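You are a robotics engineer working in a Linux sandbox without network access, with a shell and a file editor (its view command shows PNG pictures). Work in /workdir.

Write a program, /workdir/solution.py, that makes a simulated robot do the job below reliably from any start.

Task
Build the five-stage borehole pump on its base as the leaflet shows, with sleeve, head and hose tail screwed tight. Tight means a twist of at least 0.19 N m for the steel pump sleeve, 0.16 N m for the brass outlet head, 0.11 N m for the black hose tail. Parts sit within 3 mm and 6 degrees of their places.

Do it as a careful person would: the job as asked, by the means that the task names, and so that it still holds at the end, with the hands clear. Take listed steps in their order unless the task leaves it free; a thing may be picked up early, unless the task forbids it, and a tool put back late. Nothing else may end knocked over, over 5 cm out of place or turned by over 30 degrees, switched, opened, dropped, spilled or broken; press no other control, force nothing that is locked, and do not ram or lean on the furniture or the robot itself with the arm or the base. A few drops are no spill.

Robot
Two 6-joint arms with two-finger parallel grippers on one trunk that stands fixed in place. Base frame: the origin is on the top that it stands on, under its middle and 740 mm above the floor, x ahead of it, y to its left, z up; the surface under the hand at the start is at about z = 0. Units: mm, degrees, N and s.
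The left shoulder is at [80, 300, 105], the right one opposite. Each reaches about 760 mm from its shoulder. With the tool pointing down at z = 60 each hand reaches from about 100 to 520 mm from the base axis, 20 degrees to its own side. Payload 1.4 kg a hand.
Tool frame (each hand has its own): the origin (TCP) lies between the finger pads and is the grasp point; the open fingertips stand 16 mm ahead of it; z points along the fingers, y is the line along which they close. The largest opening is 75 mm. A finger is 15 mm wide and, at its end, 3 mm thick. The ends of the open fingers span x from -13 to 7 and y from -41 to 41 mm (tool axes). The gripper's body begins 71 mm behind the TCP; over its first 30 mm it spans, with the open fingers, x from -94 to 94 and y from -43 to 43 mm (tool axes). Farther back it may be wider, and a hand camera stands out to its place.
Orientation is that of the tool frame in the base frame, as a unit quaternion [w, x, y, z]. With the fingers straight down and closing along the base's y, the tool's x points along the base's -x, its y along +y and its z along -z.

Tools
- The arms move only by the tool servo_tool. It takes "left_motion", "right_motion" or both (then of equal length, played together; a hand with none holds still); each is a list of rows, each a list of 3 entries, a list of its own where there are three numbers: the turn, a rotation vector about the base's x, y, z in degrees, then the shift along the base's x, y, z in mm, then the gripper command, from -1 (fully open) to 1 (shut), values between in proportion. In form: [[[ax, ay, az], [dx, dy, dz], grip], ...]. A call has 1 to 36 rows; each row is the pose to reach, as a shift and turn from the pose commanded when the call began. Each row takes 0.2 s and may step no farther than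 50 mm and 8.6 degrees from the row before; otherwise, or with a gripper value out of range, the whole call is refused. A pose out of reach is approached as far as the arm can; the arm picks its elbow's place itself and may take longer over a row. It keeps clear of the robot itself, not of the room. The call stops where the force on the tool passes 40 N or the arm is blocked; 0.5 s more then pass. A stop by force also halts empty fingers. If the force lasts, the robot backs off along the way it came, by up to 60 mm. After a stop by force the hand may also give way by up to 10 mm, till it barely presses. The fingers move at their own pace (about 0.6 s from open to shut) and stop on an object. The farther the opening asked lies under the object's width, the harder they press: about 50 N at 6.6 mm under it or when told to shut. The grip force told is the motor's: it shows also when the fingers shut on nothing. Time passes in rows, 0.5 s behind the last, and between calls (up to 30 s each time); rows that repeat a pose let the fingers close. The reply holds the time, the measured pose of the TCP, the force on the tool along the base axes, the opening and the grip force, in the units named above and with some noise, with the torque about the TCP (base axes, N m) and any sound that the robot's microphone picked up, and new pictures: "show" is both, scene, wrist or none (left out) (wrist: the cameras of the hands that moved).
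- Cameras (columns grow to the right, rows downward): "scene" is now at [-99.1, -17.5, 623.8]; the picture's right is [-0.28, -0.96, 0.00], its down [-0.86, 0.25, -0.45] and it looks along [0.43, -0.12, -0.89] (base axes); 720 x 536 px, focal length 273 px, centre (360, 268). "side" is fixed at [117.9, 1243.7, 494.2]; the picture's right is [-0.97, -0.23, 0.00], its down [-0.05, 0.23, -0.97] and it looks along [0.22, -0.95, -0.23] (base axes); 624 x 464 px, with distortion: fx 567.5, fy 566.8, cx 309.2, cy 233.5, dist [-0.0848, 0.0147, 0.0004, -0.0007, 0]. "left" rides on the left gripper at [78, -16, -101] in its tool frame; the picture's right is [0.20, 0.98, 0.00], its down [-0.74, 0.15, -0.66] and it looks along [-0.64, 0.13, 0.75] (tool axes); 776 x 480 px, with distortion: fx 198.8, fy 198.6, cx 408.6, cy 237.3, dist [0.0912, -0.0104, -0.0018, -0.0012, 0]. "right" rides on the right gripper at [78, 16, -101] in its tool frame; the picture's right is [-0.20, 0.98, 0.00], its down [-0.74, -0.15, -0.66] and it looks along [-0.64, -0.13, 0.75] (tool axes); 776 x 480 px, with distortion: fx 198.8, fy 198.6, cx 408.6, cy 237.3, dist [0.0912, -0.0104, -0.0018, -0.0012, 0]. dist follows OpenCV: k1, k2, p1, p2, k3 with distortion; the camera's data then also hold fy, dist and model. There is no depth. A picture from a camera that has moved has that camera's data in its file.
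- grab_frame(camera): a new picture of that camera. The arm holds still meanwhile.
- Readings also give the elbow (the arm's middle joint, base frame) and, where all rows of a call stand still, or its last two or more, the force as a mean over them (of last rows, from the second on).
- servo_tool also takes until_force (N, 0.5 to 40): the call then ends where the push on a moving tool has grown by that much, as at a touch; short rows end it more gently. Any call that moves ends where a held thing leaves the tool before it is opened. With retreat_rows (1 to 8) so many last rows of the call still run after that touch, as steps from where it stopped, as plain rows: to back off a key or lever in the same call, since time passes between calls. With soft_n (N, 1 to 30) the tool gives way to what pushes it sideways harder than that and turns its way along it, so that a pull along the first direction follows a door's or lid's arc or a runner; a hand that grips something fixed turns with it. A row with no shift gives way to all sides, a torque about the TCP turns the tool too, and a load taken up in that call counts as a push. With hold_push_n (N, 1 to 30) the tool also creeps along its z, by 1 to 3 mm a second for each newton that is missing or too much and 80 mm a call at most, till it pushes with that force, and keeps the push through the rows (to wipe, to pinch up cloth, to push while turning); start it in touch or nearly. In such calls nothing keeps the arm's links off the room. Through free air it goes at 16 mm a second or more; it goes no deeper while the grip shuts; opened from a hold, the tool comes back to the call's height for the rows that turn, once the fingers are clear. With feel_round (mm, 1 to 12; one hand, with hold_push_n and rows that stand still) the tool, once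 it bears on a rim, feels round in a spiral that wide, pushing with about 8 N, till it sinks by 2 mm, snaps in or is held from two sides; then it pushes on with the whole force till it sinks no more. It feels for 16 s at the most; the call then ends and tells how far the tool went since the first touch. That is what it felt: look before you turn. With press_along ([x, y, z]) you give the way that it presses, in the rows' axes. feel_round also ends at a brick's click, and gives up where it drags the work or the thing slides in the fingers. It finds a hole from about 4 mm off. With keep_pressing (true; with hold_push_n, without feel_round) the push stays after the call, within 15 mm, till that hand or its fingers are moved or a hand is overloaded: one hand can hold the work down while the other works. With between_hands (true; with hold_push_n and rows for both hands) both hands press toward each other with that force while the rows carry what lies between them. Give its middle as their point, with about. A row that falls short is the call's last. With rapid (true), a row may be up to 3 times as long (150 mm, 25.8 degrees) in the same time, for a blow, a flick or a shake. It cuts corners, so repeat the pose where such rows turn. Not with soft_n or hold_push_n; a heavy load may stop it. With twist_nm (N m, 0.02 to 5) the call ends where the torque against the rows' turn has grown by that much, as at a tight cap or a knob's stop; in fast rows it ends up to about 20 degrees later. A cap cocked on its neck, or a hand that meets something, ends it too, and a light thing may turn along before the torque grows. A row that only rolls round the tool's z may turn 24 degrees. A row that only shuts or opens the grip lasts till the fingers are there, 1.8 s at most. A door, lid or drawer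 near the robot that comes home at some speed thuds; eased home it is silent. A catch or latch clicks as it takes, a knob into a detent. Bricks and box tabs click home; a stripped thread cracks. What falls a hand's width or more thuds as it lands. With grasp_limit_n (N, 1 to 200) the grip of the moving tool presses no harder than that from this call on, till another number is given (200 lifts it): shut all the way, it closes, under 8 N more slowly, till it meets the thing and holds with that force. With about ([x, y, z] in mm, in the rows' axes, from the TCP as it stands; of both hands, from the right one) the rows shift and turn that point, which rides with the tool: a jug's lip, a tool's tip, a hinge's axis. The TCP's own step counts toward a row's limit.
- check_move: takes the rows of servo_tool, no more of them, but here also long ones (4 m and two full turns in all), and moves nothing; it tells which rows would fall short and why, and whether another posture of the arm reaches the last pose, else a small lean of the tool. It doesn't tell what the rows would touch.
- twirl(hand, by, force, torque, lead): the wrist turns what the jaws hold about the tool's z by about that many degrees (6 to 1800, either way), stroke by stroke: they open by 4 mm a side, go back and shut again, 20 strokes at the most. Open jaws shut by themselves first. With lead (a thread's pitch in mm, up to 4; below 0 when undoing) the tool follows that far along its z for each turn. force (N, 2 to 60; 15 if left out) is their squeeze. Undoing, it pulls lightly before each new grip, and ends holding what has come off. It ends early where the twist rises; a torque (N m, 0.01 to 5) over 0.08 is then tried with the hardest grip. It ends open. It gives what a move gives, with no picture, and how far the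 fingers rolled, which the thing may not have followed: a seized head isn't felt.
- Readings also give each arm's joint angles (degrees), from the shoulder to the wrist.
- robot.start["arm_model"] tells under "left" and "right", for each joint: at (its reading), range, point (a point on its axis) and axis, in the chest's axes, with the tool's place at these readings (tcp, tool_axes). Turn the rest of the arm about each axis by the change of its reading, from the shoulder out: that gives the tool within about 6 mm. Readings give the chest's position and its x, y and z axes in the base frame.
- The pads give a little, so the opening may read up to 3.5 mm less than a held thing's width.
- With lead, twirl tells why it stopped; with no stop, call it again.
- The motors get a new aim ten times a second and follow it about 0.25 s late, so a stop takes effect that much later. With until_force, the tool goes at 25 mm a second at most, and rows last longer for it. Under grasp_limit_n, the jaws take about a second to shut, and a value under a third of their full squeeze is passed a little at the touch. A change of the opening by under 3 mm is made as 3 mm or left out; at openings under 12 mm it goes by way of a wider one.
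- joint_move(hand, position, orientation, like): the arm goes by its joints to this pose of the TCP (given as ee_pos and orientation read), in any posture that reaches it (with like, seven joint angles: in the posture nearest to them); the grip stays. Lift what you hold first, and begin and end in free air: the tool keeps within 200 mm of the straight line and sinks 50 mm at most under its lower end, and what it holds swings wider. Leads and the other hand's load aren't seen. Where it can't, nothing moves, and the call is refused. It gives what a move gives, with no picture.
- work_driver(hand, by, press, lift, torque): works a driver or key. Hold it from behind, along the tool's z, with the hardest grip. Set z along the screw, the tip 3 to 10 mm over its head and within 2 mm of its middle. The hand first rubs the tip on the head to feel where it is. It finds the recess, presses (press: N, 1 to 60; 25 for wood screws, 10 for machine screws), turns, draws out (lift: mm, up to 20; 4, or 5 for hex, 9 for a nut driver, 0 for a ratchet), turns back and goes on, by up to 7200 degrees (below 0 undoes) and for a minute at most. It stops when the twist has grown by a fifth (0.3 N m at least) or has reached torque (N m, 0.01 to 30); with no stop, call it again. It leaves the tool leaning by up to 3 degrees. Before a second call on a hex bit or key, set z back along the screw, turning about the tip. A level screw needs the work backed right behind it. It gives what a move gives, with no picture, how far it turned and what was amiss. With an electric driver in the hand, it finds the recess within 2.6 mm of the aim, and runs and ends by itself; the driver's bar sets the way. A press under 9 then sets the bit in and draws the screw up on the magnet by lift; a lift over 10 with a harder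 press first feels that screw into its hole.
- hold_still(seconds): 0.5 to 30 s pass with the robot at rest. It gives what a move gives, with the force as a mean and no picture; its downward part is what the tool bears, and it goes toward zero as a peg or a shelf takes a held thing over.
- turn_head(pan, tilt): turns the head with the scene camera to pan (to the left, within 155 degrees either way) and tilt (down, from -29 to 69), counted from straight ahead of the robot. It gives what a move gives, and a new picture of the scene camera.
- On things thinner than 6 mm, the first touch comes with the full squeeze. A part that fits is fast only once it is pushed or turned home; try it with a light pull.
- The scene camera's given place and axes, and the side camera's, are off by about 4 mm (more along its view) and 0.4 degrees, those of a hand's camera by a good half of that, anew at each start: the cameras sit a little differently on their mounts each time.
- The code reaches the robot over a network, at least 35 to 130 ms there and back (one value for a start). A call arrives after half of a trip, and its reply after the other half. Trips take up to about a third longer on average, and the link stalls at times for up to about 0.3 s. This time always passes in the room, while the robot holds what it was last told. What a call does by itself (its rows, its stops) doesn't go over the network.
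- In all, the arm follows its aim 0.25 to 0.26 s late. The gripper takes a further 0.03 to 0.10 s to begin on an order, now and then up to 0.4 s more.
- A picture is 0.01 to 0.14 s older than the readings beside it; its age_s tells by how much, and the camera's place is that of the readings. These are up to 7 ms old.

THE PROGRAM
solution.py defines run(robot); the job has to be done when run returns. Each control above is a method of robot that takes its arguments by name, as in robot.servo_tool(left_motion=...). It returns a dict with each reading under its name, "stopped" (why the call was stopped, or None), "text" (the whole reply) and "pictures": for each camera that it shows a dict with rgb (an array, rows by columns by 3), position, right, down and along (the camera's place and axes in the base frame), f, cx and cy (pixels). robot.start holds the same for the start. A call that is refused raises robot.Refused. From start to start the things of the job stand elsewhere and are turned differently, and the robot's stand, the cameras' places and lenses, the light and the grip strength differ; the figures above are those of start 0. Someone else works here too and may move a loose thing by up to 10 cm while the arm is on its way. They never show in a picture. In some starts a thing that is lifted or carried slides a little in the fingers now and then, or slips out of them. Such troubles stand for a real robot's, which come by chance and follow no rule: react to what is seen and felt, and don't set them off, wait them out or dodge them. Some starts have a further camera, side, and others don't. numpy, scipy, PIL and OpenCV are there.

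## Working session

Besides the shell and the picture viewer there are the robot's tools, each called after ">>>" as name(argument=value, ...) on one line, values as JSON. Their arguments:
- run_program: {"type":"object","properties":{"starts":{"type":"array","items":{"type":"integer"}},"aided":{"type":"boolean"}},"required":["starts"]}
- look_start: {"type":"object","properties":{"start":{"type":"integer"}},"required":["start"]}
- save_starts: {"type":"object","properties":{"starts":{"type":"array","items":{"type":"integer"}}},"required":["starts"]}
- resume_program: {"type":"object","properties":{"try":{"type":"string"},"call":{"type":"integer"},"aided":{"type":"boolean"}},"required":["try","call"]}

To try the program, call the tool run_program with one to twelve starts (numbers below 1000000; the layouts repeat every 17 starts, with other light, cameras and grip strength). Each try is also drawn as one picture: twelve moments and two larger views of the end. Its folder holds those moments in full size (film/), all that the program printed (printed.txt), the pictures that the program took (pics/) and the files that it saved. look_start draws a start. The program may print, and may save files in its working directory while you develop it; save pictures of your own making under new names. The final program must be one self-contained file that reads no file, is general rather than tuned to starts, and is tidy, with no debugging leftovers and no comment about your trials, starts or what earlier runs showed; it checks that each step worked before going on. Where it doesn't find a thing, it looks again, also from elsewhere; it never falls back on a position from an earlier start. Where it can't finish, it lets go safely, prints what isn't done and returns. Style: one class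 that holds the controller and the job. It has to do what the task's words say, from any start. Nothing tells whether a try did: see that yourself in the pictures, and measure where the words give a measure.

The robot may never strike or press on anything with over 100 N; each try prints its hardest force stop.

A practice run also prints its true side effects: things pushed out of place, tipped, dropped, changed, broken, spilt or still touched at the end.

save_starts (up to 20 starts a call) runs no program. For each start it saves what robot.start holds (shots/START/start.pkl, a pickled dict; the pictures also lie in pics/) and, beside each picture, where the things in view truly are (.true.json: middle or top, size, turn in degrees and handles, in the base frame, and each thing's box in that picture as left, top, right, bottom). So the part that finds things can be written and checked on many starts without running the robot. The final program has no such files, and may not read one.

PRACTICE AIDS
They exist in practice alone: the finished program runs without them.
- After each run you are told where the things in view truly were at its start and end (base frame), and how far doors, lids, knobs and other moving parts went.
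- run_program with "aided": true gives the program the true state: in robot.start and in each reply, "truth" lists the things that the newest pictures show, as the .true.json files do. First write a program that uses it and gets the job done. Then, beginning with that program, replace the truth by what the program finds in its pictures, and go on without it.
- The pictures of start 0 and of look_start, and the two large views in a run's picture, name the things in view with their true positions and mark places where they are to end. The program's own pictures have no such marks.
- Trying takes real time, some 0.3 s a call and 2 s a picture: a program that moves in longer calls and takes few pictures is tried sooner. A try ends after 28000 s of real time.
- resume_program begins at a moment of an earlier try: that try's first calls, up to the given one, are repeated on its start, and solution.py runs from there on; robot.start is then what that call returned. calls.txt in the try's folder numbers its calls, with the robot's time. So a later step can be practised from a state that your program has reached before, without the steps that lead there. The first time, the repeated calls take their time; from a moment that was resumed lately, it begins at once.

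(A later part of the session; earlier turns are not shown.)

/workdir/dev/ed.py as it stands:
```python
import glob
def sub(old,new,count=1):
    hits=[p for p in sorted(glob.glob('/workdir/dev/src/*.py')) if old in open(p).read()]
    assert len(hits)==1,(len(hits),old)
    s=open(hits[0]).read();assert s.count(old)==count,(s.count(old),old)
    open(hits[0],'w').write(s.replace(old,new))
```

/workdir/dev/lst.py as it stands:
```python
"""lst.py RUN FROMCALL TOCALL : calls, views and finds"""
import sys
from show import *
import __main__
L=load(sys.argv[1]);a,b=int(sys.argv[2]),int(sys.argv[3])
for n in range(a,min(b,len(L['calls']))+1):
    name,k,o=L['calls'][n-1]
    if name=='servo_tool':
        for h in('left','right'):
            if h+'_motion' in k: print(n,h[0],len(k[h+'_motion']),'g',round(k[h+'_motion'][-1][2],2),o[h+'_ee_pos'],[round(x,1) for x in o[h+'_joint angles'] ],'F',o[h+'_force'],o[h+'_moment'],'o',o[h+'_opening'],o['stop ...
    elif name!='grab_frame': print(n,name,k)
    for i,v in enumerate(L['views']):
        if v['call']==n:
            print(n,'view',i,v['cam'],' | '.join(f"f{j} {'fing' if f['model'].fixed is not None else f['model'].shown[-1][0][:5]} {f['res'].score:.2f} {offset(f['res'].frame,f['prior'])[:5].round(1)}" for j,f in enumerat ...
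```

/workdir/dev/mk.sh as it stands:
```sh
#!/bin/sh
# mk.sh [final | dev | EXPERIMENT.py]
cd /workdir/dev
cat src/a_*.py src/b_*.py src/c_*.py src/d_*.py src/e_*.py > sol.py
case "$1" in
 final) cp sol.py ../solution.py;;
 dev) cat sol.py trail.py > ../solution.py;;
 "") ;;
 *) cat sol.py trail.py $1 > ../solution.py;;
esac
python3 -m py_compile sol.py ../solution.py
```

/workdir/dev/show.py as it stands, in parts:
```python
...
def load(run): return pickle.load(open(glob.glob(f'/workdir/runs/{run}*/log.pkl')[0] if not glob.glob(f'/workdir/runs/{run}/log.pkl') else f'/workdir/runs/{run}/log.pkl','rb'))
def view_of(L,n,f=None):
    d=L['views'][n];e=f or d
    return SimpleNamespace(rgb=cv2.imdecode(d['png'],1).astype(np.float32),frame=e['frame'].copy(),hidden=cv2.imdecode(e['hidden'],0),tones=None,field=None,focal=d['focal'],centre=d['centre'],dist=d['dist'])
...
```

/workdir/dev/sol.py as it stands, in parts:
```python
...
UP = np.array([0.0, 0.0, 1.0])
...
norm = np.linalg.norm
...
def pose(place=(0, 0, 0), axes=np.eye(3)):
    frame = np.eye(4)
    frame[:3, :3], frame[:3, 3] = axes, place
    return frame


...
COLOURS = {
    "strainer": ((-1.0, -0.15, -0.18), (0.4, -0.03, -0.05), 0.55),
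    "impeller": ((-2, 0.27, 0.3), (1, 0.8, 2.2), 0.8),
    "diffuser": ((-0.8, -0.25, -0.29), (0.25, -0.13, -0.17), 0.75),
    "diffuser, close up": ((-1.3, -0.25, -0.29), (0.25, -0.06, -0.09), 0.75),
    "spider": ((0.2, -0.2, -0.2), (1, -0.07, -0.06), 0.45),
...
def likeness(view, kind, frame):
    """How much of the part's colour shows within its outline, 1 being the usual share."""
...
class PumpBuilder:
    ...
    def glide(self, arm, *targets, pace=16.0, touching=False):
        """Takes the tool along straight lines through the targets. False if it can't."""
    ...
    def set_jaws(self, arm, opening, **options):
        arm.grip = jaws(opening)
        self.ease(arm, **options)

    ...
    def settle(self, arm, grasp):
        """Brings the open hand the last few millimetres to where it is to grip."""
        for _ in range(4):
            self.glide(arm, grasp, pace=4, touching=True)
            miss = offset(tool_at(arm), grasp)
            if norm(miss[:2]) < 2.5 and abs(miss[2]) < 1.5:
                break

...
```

```bash
cd /workdir/dev; python3 - <<'EOF'
from ed import sub
sub("""    "tail": ((-1.8, -0.2, -0.25), (-0.55, -0.04, -0.08), 0.75),
""","""    "tail": ((-1.8, -0.2, -0.25), (-0.55, -0.04, -0.08), 0.75),
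    "tail, close up": ((-2.0, -0.26, -0.3), (-0.75, 0.06, 0.03), 0.75),
""")
sub("""    colour = "diffuser, close up" if kind == "diffuser" else kind
""","""    colour = kind + ", close up" if kind + ", close up" in COLOURS else kind
""")
EOF
sh mk.sh; python3 lst.py 043_start437 322 345 | cut -c1-200; echo; grep -B5 -A6 "GLIDE FAILED back_off" ../runs/043_start441/out.txt | cut -c1-150;  python3 lst.py 043_start441 424 434 | cut -c1-200
```

```text
322 r 10 g -0.08 [264.8, -355.7, 358.4] [-16.1, -44.8, 0.0, 100.0, 54.6, 88.9, -0.1] F [1.1, 1.2, -1.0] [0.02, -0.06, -0.04] o 40.7 
323 l 15 g -1.0 [263.6, 358.8, 359.5] [-15.6, -44.9, 0.0, 99.9, 54.6, 90.7, 0.1] F [0.3, -0.3, -0.8] [0.03, -0.01, 0.0] o 75.0 
324 view 114 scene 
325 r 27 g -1.0 [68.8, 163.2, 74.3] [82.6, 21.0, 0.0, 97.2, 28.5, 62.6, -41.2] F [-0.5, -2.1, 1.2] [0.0, 0.0, -0.01] o 74.8 
326 view 115 right f189 impel 0.73 [0.7 4.2 6.1 0.2 0.6]
327 r 5 g 0.03 [68.5, 163.5, 74.5] [82.6, 21.0, 0.0, 97.1, 28.4, 62.5, -41.3] F [-0.2, -0.9, 0.4] [-0.06, 0.0, 0.01] o 36.8 
328 r 11 g 0.03 [68.4, 163.6, 74.5] [82.7, 21.0, 0.0, 97.1, 28.4, 62.5, -41.3] F [-0.2, -0.7, -0.1] [-0.02, -0.01, -0.02] o 36.8 
329 r 11 g 0.03 [69.1, 169.3, 84.1] [82.7, 21.1, 0.0, 95.2, 29.4, 62.5, -41.3] F [-0.8, -0.7, 0.8] [0.0, 0.0, -0.05] o 36.8 
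330 r 13 g 0.03 [68.5, 167.9, 82.1] [82.7, 21.0, 0.0, 95.6, 29.2, 62.5, -41.4] F [0.7, -0.1, 0.1] [-0.04, -0.04, 0.0] o 36.8 
331 r 13 g 0.03 [68.5, 169.2, 83.3] [82.7, 21.1, 0.0, 95.5, 29.0, 62.5, -41.4] F [0.1, -0.5, 1.3] [-0.05, 0.02, -0.03] o 36.8 
332 r 4 g 1.0 [71.0, 173.6, 119.0] [82.6, 20.3, 0.0, 88.5, 36.2, 62.5, -42.4] F [0.6, 1.2, -0.8] [0.04, 0.03, -0.01] o 0.0 
333 r 3 g -1.0 [73.2, 181.1, 161.1] [82.5, 20.4, 0.0, 79.6, 43.3, 62.5, -43.6] F [0.2, -0.4, -0.3] [0.0, 0.02, -0.03] o 75.0 
334 r 10 g -1.0 [66.3, 169.4, 117.9] [83.0, 20.3, 0.0, 88.3, 37.6, 62.4, -42.3] F [-0.3, 1.7, 0.9] [-0.03, -0.05, -0.02] o 75.0 
335 r 26 g -1.0 [256.4, -356.1, 352.3] [-19.9, -46.7, 0.0, 101.6, 55.2, 84.7, -1.5] F [-0.7, 1.4, 1.1] [-0.04, 0.0, 0.04] o 75.0 
336 r 3 g -1.0 [262.6, -355.3, 351.9] [-14.8, -45.4, 0.0, 101.1, 55.0, 90.9, 1.0] F [0.3, -0.8, -2.0] [0.0, 0.0, 0.04] o 75.0 
337 view 116 scene 
338 r 27 g -1.0 [62.7, 158.3, 65.8] [85.1, 18.7, 0.0, 102.5, 22.0, 70.1, -29.4] F [0.0, -0.7, 1.5] [0.02, 0.0, 0.0] o 75.0 
339 view 117 right f190 impel 0.74 [0.8 2.9 7.  0.1 0.2]
340 r 4 g 0.03 [62.7, 160.4, 44.7] [84.8, 20.7, 0.0, 105.0, 17.4, 69.3, -29.5] F [-0.4, -0.1, 1.3] [-0.02, -0.01, -0.07] o 37.0 
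341 r 3 g 0.03 [62.3, 163.3, 41.0] [84.8, 21.0, 0.0, 106.1, 15.1, 68.9, -29.7] F [0.8, -0.6, 2.1] [-0.02, -0.03, -0.06] o 37.0 
342 r 2 g 0.03 [62.7, 163.3, 41.5] [84.8, 21.0, 0.0, 106.0, 15.3, 68.8, -30.2] F [-0.1, 0.0, -0.4] [-0.01, -0.03, -0.04] o 37.0 
343 r 3 g 1.0 [62.4, 162.9, 41.8] [84.8, 21.0, 0.0, 105.9, 15.4, 68.7, -30.2] F [0.5, -0.9, 0.3] [0.05, -0.04, -0.02] o 16.1 
344 r 4 g 1.0 [63.5, 156.6, 52.9] [84.2, 19.9, 0.0, 104.0, 20.1, 67.8, -30.3] F [-0.5, -0.3, -1.1] [0.04, -0.01, -0.01] o 16.1 
345 r 4 g 1.0 [64.1, 156.2, 79.3] [84.2, 18.4, 0.0, 99.6, 26.4, 67.8, -30.4] F [0.5, 0.7, -1.3] [0.05, 0.0, 0.06] o 16.1 

[390 1043s v146 f250]   enter True calls 4 rim 177.3 l [ -0.6  -0.3 166.1] tilt [-0.1 -0. ] F [ 2.4 -0.2  0.8] o 52.9
[394 1047s v148 f254]   inspect [-0.7 -0.   0.2 -0.1  0.2] 3.0 
[394 1047s v148 f254] ===== 12 sleeve  
[397 1062s v149 f254]  pick l h100 c52 sleeve [471. 128.  30.] t90 b120 s1.49
[423 1150s v161 f274]   enter True calls 10 rim 177.3 l [ -0.6  -1.4 163.1] tilt [-0.  0.] F [-0.3 -0.4 -2.5] o 59.6
[428 1158s v161 f274] GLIDE FAILED back_off
[428 1158s v161 f274] GLIDE FAILED back_off
[428 1158s v161 f274] GLIDE FAILED back_off
[428 1158s v161 f274] GLIDE FAILED back_off
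[431 1161s v163 f278]   inspect [-0.  -0.1  0.5 -1.   1.3] 3.0 
[431 1161s v163 f278] ===== 13 tighten  
[442 1193s v164 f279]    stroke 100 tw 0.00 [ 0.3 -4.4 64. ]
[449 1209s v164 f279]    stroke 100 tw 0.00 [-2.1  0.1 64.3]
[456 1225s v164 f279]    stroke 100 tw 0.00 [-2.   0.1 64. ]
[463 1240s v164 f279]    stroke 100 tw 0.00 [-1.1  0.4 64.6]
424 l 7 g 1.0 [361.5, -114.8, 214.7] [53.8, 12.2, 0.0, 131.6, -67.5, 90.0, 2.5] F [-0.5, 0.7, -1.9] [0.01, 0.02, 0.02] o 59.6 
425 l 7 g 1.0 [361.1, -114.6, 185.3] [53.9, 17.1, 0.0, 134.0, -74.8, 90.3, 2.5] F [1.0, 0.7, -1.6] [0.02, 0.0, -0.04] o 59.6 
426 l 7 g 1.0 [361.9, -114.3, 157.3] [53.8, 22.8, 0.0, 135.5, -82.0, 90.2, 2.5] F [-0.5, -0.3, -2.1] [0.01, 0.1, 0.01] o 59.6 
427 l 3 g 1.0 [361.9, -115.0, 152.4] [53.8, 23.5, 0.0, 135.5, -82.3, 90.2, 2.5] F [-0.6, 1.3, -1.9] [0.03, 0.06, 0.02] o 59.6 
428 l 3 g -1.0 [360.8, -114.6, 162.8] [53.9, 23.5, 0.0, 135.5, -84.7, 90.2, 2.6] F [0.1, -0.8, 0.7] [0.01, 0.02, 0.01] o 74.6 
429 l 10 g -1.0 [319.7, -55.8, 221.7] [53.6, 0.1, 0.0, 148.8, -76.8, 89.8, 2.5] F [0.3, -1.3, -0.4] [-0.02, 0.01, -0.04] o 74.6 
430 view 162 left f275 sleev 0.89 [ 0.2  2.1  3.2 -0.3  0.6] | f276 spide 0.02 [-2.7 -1.4  0.3  0.  -0.1]
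431 view 163 right f277 sleev 0.74 [-1.1 -0.7 -2.  -1.5  1.5] | f278 spide 0.65 [-0.8 -0.3 -2.6 -0.4  0.2]
432 r 9 g -1.0 [264.7, -353.0, 358.9] [-15.3, -45.1, 0.0, 100.2, 54.5, 89.0, -0.1] F [0.7, 0.6, 0.0] [0.03, 0.01, -0.03] o 74.5 
433 l 20 g -1.0 [260.9, 359.1, 365.0] [-16.2, -45.3, 0.0, 99.4, 54.4, 90.1, -0.7] F [0.5, -0.7, -1.5] [-0.01, -0.03, 0.01] o 74.6 
434 r 19 g -1.0 [361.4, -173.7, 181.7] [8.1, 0.8, 0.0, 95.4, 68.4, 47.5, -66.5] F [-0.8, 0.3, -1.2] [-0.04, -0.01, -0.03] o 74.5 
```

```bash
cd /workdir/dev; python3 - <<'EOF'
import pickle,glob,numpy as np,os
for d in sorted(glob.glob('/workdir/runs/043_start*')):
    L=pickle.load(open(d+'/log.pkl','rb'));r=[]
    for n,(name,k,o) in enumerate(L['calls']):
        for a in('left','right'):
            if a+'_force' in o:
                f=np.linalg.norm(o[a+'_force'])
                r.append((round(f,1),n+1,a[0],[round(x) for x in o[a+'_ee_pos']]))
    r.sort(reverse=True);print(os.path.basename(d),r[:3])
    far=[x for x in r if np.hypot(x[3][0]-L['views'][-1]['base'][0,3],x[3][1]-L['views'][-1]['base'][1,3])>50]
    print('      far',far[:3])
EOF
grep -h "stroke.*tw 0\.[2-9]" ../runs/043_start*/out.txt | awk '{print $8}' | sort -n | sed -n '1,12p' | tr '\n' ' '; grep -h screwed ../runs/043_start*/out.txt | awk '{print $5,$6,$8}' | sort | uniq -c | sort -k2 | cut -c1-40 | head -50
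```

```text
043_start432 [(np.float64(8.4), 120, 'r', [371, -20, 95]), (np.float64(7.6), 152, 'l', [368, -18, 120]), (np.float64(6.3), 274, 'r', [372, -23, 190])]
      far [(np.float64(4.4), 543, 'r', [675, -293, 81]), (np.float64(4.2), 405, 'r', [460, 19, 43]), (np.float64(4.1), 406, 'r', [461, 20, 90])]
043_start433 [(np.float64(13.9), 88, 'r', [368, -20, 177]), (np.float64(10.7), 653, 'r', [373, -22, 187]), (np.float64(9.7), 93, 'r', [369, -19, 103])]
      far [(np.float64(5.3), 837, 'r', [424, -362, 49]), (np.float64(4.8), 676, 'r', [301, -168, 45]), (np.float64(4.4), 555, 'r', [467, -78, 84])]
043_start434 [(np.float64(9.7), 121, 'r', [368, -19, 95]), (np.float64(6.9), 209, 'l', [370, -19, 138]), (np.float64(6.8), 306, 'r', [370, -20, 149])]
      far [(np.float64(4.3), 574, 'l', [192, -252, 87]), (np.float64(4.2), 423, 'l', [184, -7, 57]), (np.float64(4.0), 573, 'l', [191, -252, 52])]
043_start435 [(np.float64(10.1), 266, 'l', [375, 90, 132]), (np.float64(9.9), 705, 'l', [372, 92, 176]), (np.float64(9.5), 90, 'l', [371, 93, 178])]
      far [(np.float64(4.5), 449, 'l', [581, 442, 81]), (np.float64(4.4), 597, 'r', [555, -323, 84]), (np.float64(4.2), 890, 'l', [401, 421, 33])]
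043_start436 [(np.float64(8.0), 241, 'l', [373, -13, 132]), (np.float64(7.9), 384, 'r', [397, -170, 21]), (np.float64(7.8), 68, 'l', [371, -13, 84])]
      far [(np.float64(7.9), 384, 'r', [397, -170, 21]), (np.float64(5.2), 422, 'l', [290, 72, 12]), (np.float64(5.1), 618, 'r', [330, -284, 77])]
043_start437 [(np.float64(10.5), 674, 'r', [370, -18, 195]), (np.float64(8.9), 229, 'l', [370, -16, 186]), (np.float64(8.8), 673, 'r', [371, -18, 190])]
      far [(np.float64(5.3), 272, 'r', [301, 282, 45]), (np.float64(5.2), 863, 'r', [405, -431, 54]), (np.float64(5.0), 864, 'r', [405, -430, 86])]
043_start438 [(np.float64(9.9), 148, 'r', [364, -16, 101]), (np.float64(8.8), 340, 'r', [366, -17, 162]), (np.float64(7.9), 339, 'r', [366, -17, 162])]
      far [(np.float64(5.6), 405, 'r', [411, -196, 21]), (np.float64(5.5), 617, 'l', [156, -30, 82]), (np.float64(4.6), 356, 'r', [167, 251, 67])]
043_start439 [(np.float64(11.9), 515, 'r', [355, -17, 159]), (np.float64(6.7), 152, 'l', [367, -21, 194]), (np.float64(6.5), 218, 'l', [368, -20, 194])]
      far [(np.float64(5.3), 340, 'l', [205, 317, 25]), (np.float64(4.5), 637, 'r', [334, -436, 62]), (np.float64(4.1), 638, 'r', [333, -434, 95])]
043_start440 [(np.float64(17.7), 682, 'r', [369, -223, 185]), (np.float64(12.4), 681, 'r', [370, -224, 182]), (np.float64(9.7), 387, 'r', [192, 48, 24])]
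      far [(np.float64(9.7), 387, 'r', [192, 48, 24]), (np.float64(6.8), 708, 'r', [303, 147, 42]), (np.float64(5.1), 585, 'r', [337, -490, 79])]
043_start441 [(np.float64(13.2), 646, 'r', [371, -125, 181]), (np.float64(11.5), 645, 'r', [372, -125, 180]), (np.float64(9.4), 88, 'r', [370, -123, 188])]
      far [(np.float64(4.7), 547, 'r', [305, -541, 78]), (np.float64(4.6), 824, 'r', [414, -426, 76]), (np.float64(4.4), 546, 'r', [304, -542, 45])]
043_start442 [(np.float64(7.7), 357, 'r', [364, -22, 179]), (np.float64(7.4), 356, 'r', [363, -21, 179]), (np.float64(7.3), 153, 'l', [374, -12, 115])]
      far [(np.float64(4.8), 544, 'l', [468, 60, 42]), (np.float64(4.5), 545, 'l', [468, 61, 73]), (np.float64(3.5), 404, 'l', [244, -16, 102])]
043_start443 [(np.float64(10.0), 122, 'r', [366, -9, 111]), (np.float64(8.2), 336, 'l', [223, 2, 25]), (np.float64(7.9), 160, 'l', [369, -16, 113])]
      far [(np.float64(8.2), 336, 'l', [223, 2, 25]), (np.float64(4.2), 592, 'r', [430, -189, 89]), (np.float64(4.2), 448, 'l', [357, 362, 53])]
0.35 0.38 0.40 0.41 0.45 0.46 0.48 0.48 0.48 0.49 0.49 0.51       2 screwed head 3.0111111111111106
      5 screwed head 3.0277777777777772
      2 screwed head 3.0333333333333328
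      3 screwed head 3.044444444444444
      4 screwed sleeve 2.994444444444444
      7 screwed sleeve 3.011111111111110
      3 screwed sleeve 3.027777777777777
      2 screwed sleeve 3.033333333333332
      1 screwed sleeve 3.044444444444444
      2 screwed tail 3.0111111111111106
      6 screwed tail 3.016666666666666
      1 screwed tail 3.0277777777777772
      3 screwed tail 3.0333333333333328
      1 unscrewed l 2.2
      1 unscrewed r -0.1
      1 unscrewed r -0.5
      1 unscrewed r -2.2
      1 unscrewed r 1.2
```

```bash
cd /workdir/dev; grep -B1 -A2 "GLIDE FAILED pick" ../runs/0[34]*_start*/out.txt | cut -c9-170 | head -60; grep -h "GLIDE FAILED" ../runs/0{36,40,42,43}_start*/out.txt | awk '{print $NF}' | sort | uniq -c; grep -n -E "^ *(32[5-9]|33[0-5])\b" ../runs/043_start437/calls.txt | cut -c1-330; ls ../runs/043_start437 | head -8
```

```text
036_start386/out.txt-[340 732s v125 f200]  pick r h40 c40 impeller [ 75. 156.   9.] t0 b0 s1.74
036_start386/out.txt:[345 748s v127 f202] GLIDE FAILED pick
036_start386/out.txt:[352 762s v127 f202] GLIDE FAILED pick
036_start386/out.txt-[352 762s v127 f202] PICK FAILED 75.0 
036_start386/out.txt-[354 768s v128 f202]  pick r h48 c41 impeller [ 75. 156.   9.] t0 b0 s1.74

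038_start206/out.txt-[599 1592s v17 f43]   LOCATE spider [81. 29.  8.] t0 b-71 s0.67 TRUE [73.0, 32.0, 6.0] y157.0 t180
038_start206/out.txt:[602 1597s v18 f44] GLIDE FAILED pick
038_start206/out.txt:[609 1612s v18 f44] GLIDE FAILED pick
038_start206/out.txt-[609 1612s v18 f44] PICK FAILED 75.1 
038_start206/out.txt-[611 1618s v19 f44]  pick l h48 c45 spider [81. 32.  6.] t0 b0 s1.80
038_start206/out.txt-[613 1633s v20 f48]   LOCATE spider [80. 29.  9.] t0 b-100 s0.68 TRUE [73.0, 32.0, 6.0] y157.0 t180
038_start206/out.txt:[618 1642s v20 f48] GLIDE FAILED pick
038_start206/out.txt-[620 1646s v20 f48] PICK FAILED 75.1 stuck
038_start206/out.txt-[623 1654s v21 f48]  pick l h48 c47 spider [79. 36.  6.] t0 b0 s1.77

042_start420/out.txt-[340 870s v121 f176]  pick r h40 c31 impeller [ 78. 153.   9.] t0 b0 s1.60
042_start420/out.txt:[343 889s v122 f177] GLIDE FAILED pick
042_start420/out.txt:[350 904s v122 f177] GLIDE FAILED pick
042_start420/out.txt-[350 904s v122 f177] PICK FAILED 74.8 
042_start420/out.txt-[352 910s v123 f177]  pick r h40 c38 impeller [ 78. 153.   9.] t0 b0 s1.59

043_start437/out.txt-[324 828s v114 f188]  pick r h40 c40 impeller [ 71. 145.   9.] t0 b0 s1.61
043_start437/out.txt:[327 843s v115 f189] GLIDE FAILED pick
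043_start437/out.txt:[334 859s v115 f189] GLIDE FAILED pick
043_start437/out.txt-[334 859s v115 f189] PICK FAILED 75.0 
043_start437/out.txt-[337 866s v116 f189]  pick r h40 c43 impeller [ 71. 145.   9.] t0 b0 s1.65
      9 back_off
      6 pick
      1 unscrew
325:325 842.1 s servo_tool
326:326 842.2 s grab_frame
327:327 843.4 s servo_tool
328:328 844.2 s servo_tool
329:329 847.1 s servo_tool
330:330 850.4 s servo_tool
331:331 853.6 s servo_tool
332:332 855.0 s servo_tool
333:333 856.3 s servo_tool
334:334 858.9 s servo_tool
335:335 865.1 s servo_tool
calls.txt
film
film.png
log.pkl
out.txt
pics
printed.txt
solution.py
```

```bash
cd /workdir/dev; python3 - <<'EOF'
from ed import sub
sub("""        self.glide(arm, pose(UP * 18) @ grasp, pose(UP * 8) @ grasp)
        self.settle(arm, grasp)
        self.set_jaws(arm, 0)
        if abs(arm.opening""","""        if self.glide(arm, pose(UP * 18) @ grasp, pose(UP * 8) @ grasp):
            self.settle(arm, grasp)
            self.set_jaws(arm, 0)
        if abs(arm.opening""")
EOF
sh mk.sh; python3 lint.py; OMP_NUM_THREADS=1 python3 - <<'EOF'
from show import *
L=load('043_start440')
for n in (465,470,476,477,475,501):
    f=L['finds'][n];v=view_of(L,f['view'],f);r=f['res']
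    F=r.frame@pose(UP*f['model'].shown[0][1])
    print(n,f['view'],round(r.score,2),round(float(likeness(v,'tail',F)),2))
EOF
grep -n -i -E "trial|start [0-9]|debug|earlier|TODO|practice|truth|open\(|pickle|import os" sol.py; sed -n '/===== 14 valve/,/===== 15/p' ../runs/043_start441/out.txt | cut -c1-150; OMP_NUM_THREADS=1 python3 show.py 043_start435 4 300 v270:110:220 v271:110:220 v273:110:220 v274:110:220
```

```text
lines 1950 long []
unused method __init__
unused run
[(1946, 'print(f"Not done: {\', \'.join(undone)} ({reason})." if undone else "The pump is built.")')]
465 245 0.45 0.92
470 247 0.51 0.91
476 261 0.52 0.88
477 263 0.49 1.27
475 259 0.68 0.0
501 273 0.81 0.93
468:    trials = []
470:        trial = pose(sight * depth) @ nudged(prior, np.r_[0, 0, 0, turn])
471:        spot = apply(trial, anchor)
472:        for score, place in peaks(match_map(view, model, trial, reach), 3):
475:            trials.append((score, place, pose(eye + ray * length - spot) @ trial))
476:    trials.sort(key=lambda trial: -trial[0])
477:    starts = trials[:3]
478:    for trial in trials:
479:        if len(starts) < 7 and all(norm(trial[1] - place) > 5 for _, place, _ in starts):
480:            starts.append(trial)
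551:        reach, trials = int(size * max(1, height(kind) / radius(kind) / 2)) + 2, []
559:            trials.append(SimpleNamespace(kind=kind, frame=frame, score=score))
560:        found.append(max(trials, key=lambda trial: trial.score))
1155:            trials = [resting(kind, middle(kind, part.frame), *lie) for lie in lies(kind)]
1156:            trials.sort(key=lambda frame: -match_map(view, lone(kind), frame, 36).max())
1157:            found += [seen(frame) for k, frame in enumerate(trials) if k < 3 or abs(frame[2, 2]) > 0.99]
[948 2365s v218 f369] ===== 14 valve  
[952 2374s v220 f369]  HAND SURVEY right 2
[953 2378s v220 f369]  pick r h5 c103 valve [ 434. -128.   13.] t0 b0 s1.81
[955 2392s v221 f374]   LOCATE None None
[955 2392s v221 f374] PICK FAILED 74.6 
[959 2406s v223 f374]  HAND SURVEY right 2
[960 2409s v223 f374]  pick r h40 c20 valve [ 483. -197.   13.] t0 b0 s1.73
[978 2444s v230 f385]   enter True calls 4 rim 218.0 r [ -0.1   0.3 206.7] tilt [-0.2  0.1] F [1.5 0.  2.6] o 10.7
[983 2450s v232 f389]   inspect [-0.2 -0.6 -0.2  0.3 -0.1] 3.0 
[983 2450s v232 f389] ===== 15 tail  
```

View /workdir/pics/a.png

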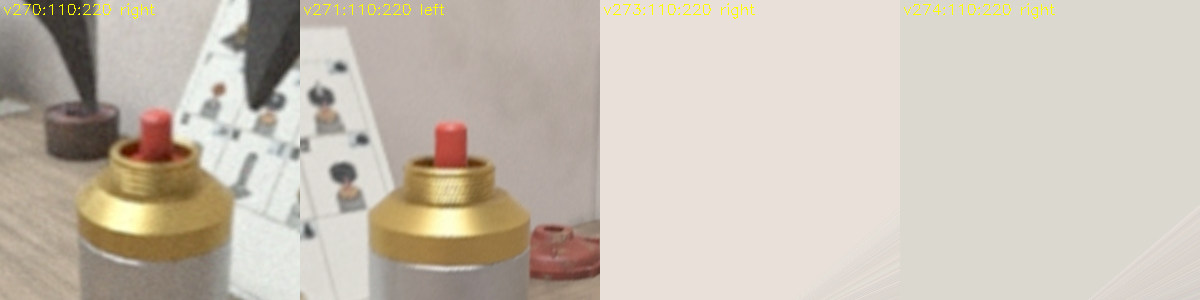

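```bash
cd /workdir/dev; cp -r src old/src_11; sh mk.sh final; cmp sol.py ../solution.py && tail -5 ../solution.py
```

```text
        print(f"Not done: {', '.join(undone)} ({reason})." if undone else "The pump is built.")


def run(robot):
    PumpBuilder(robot).build()
```

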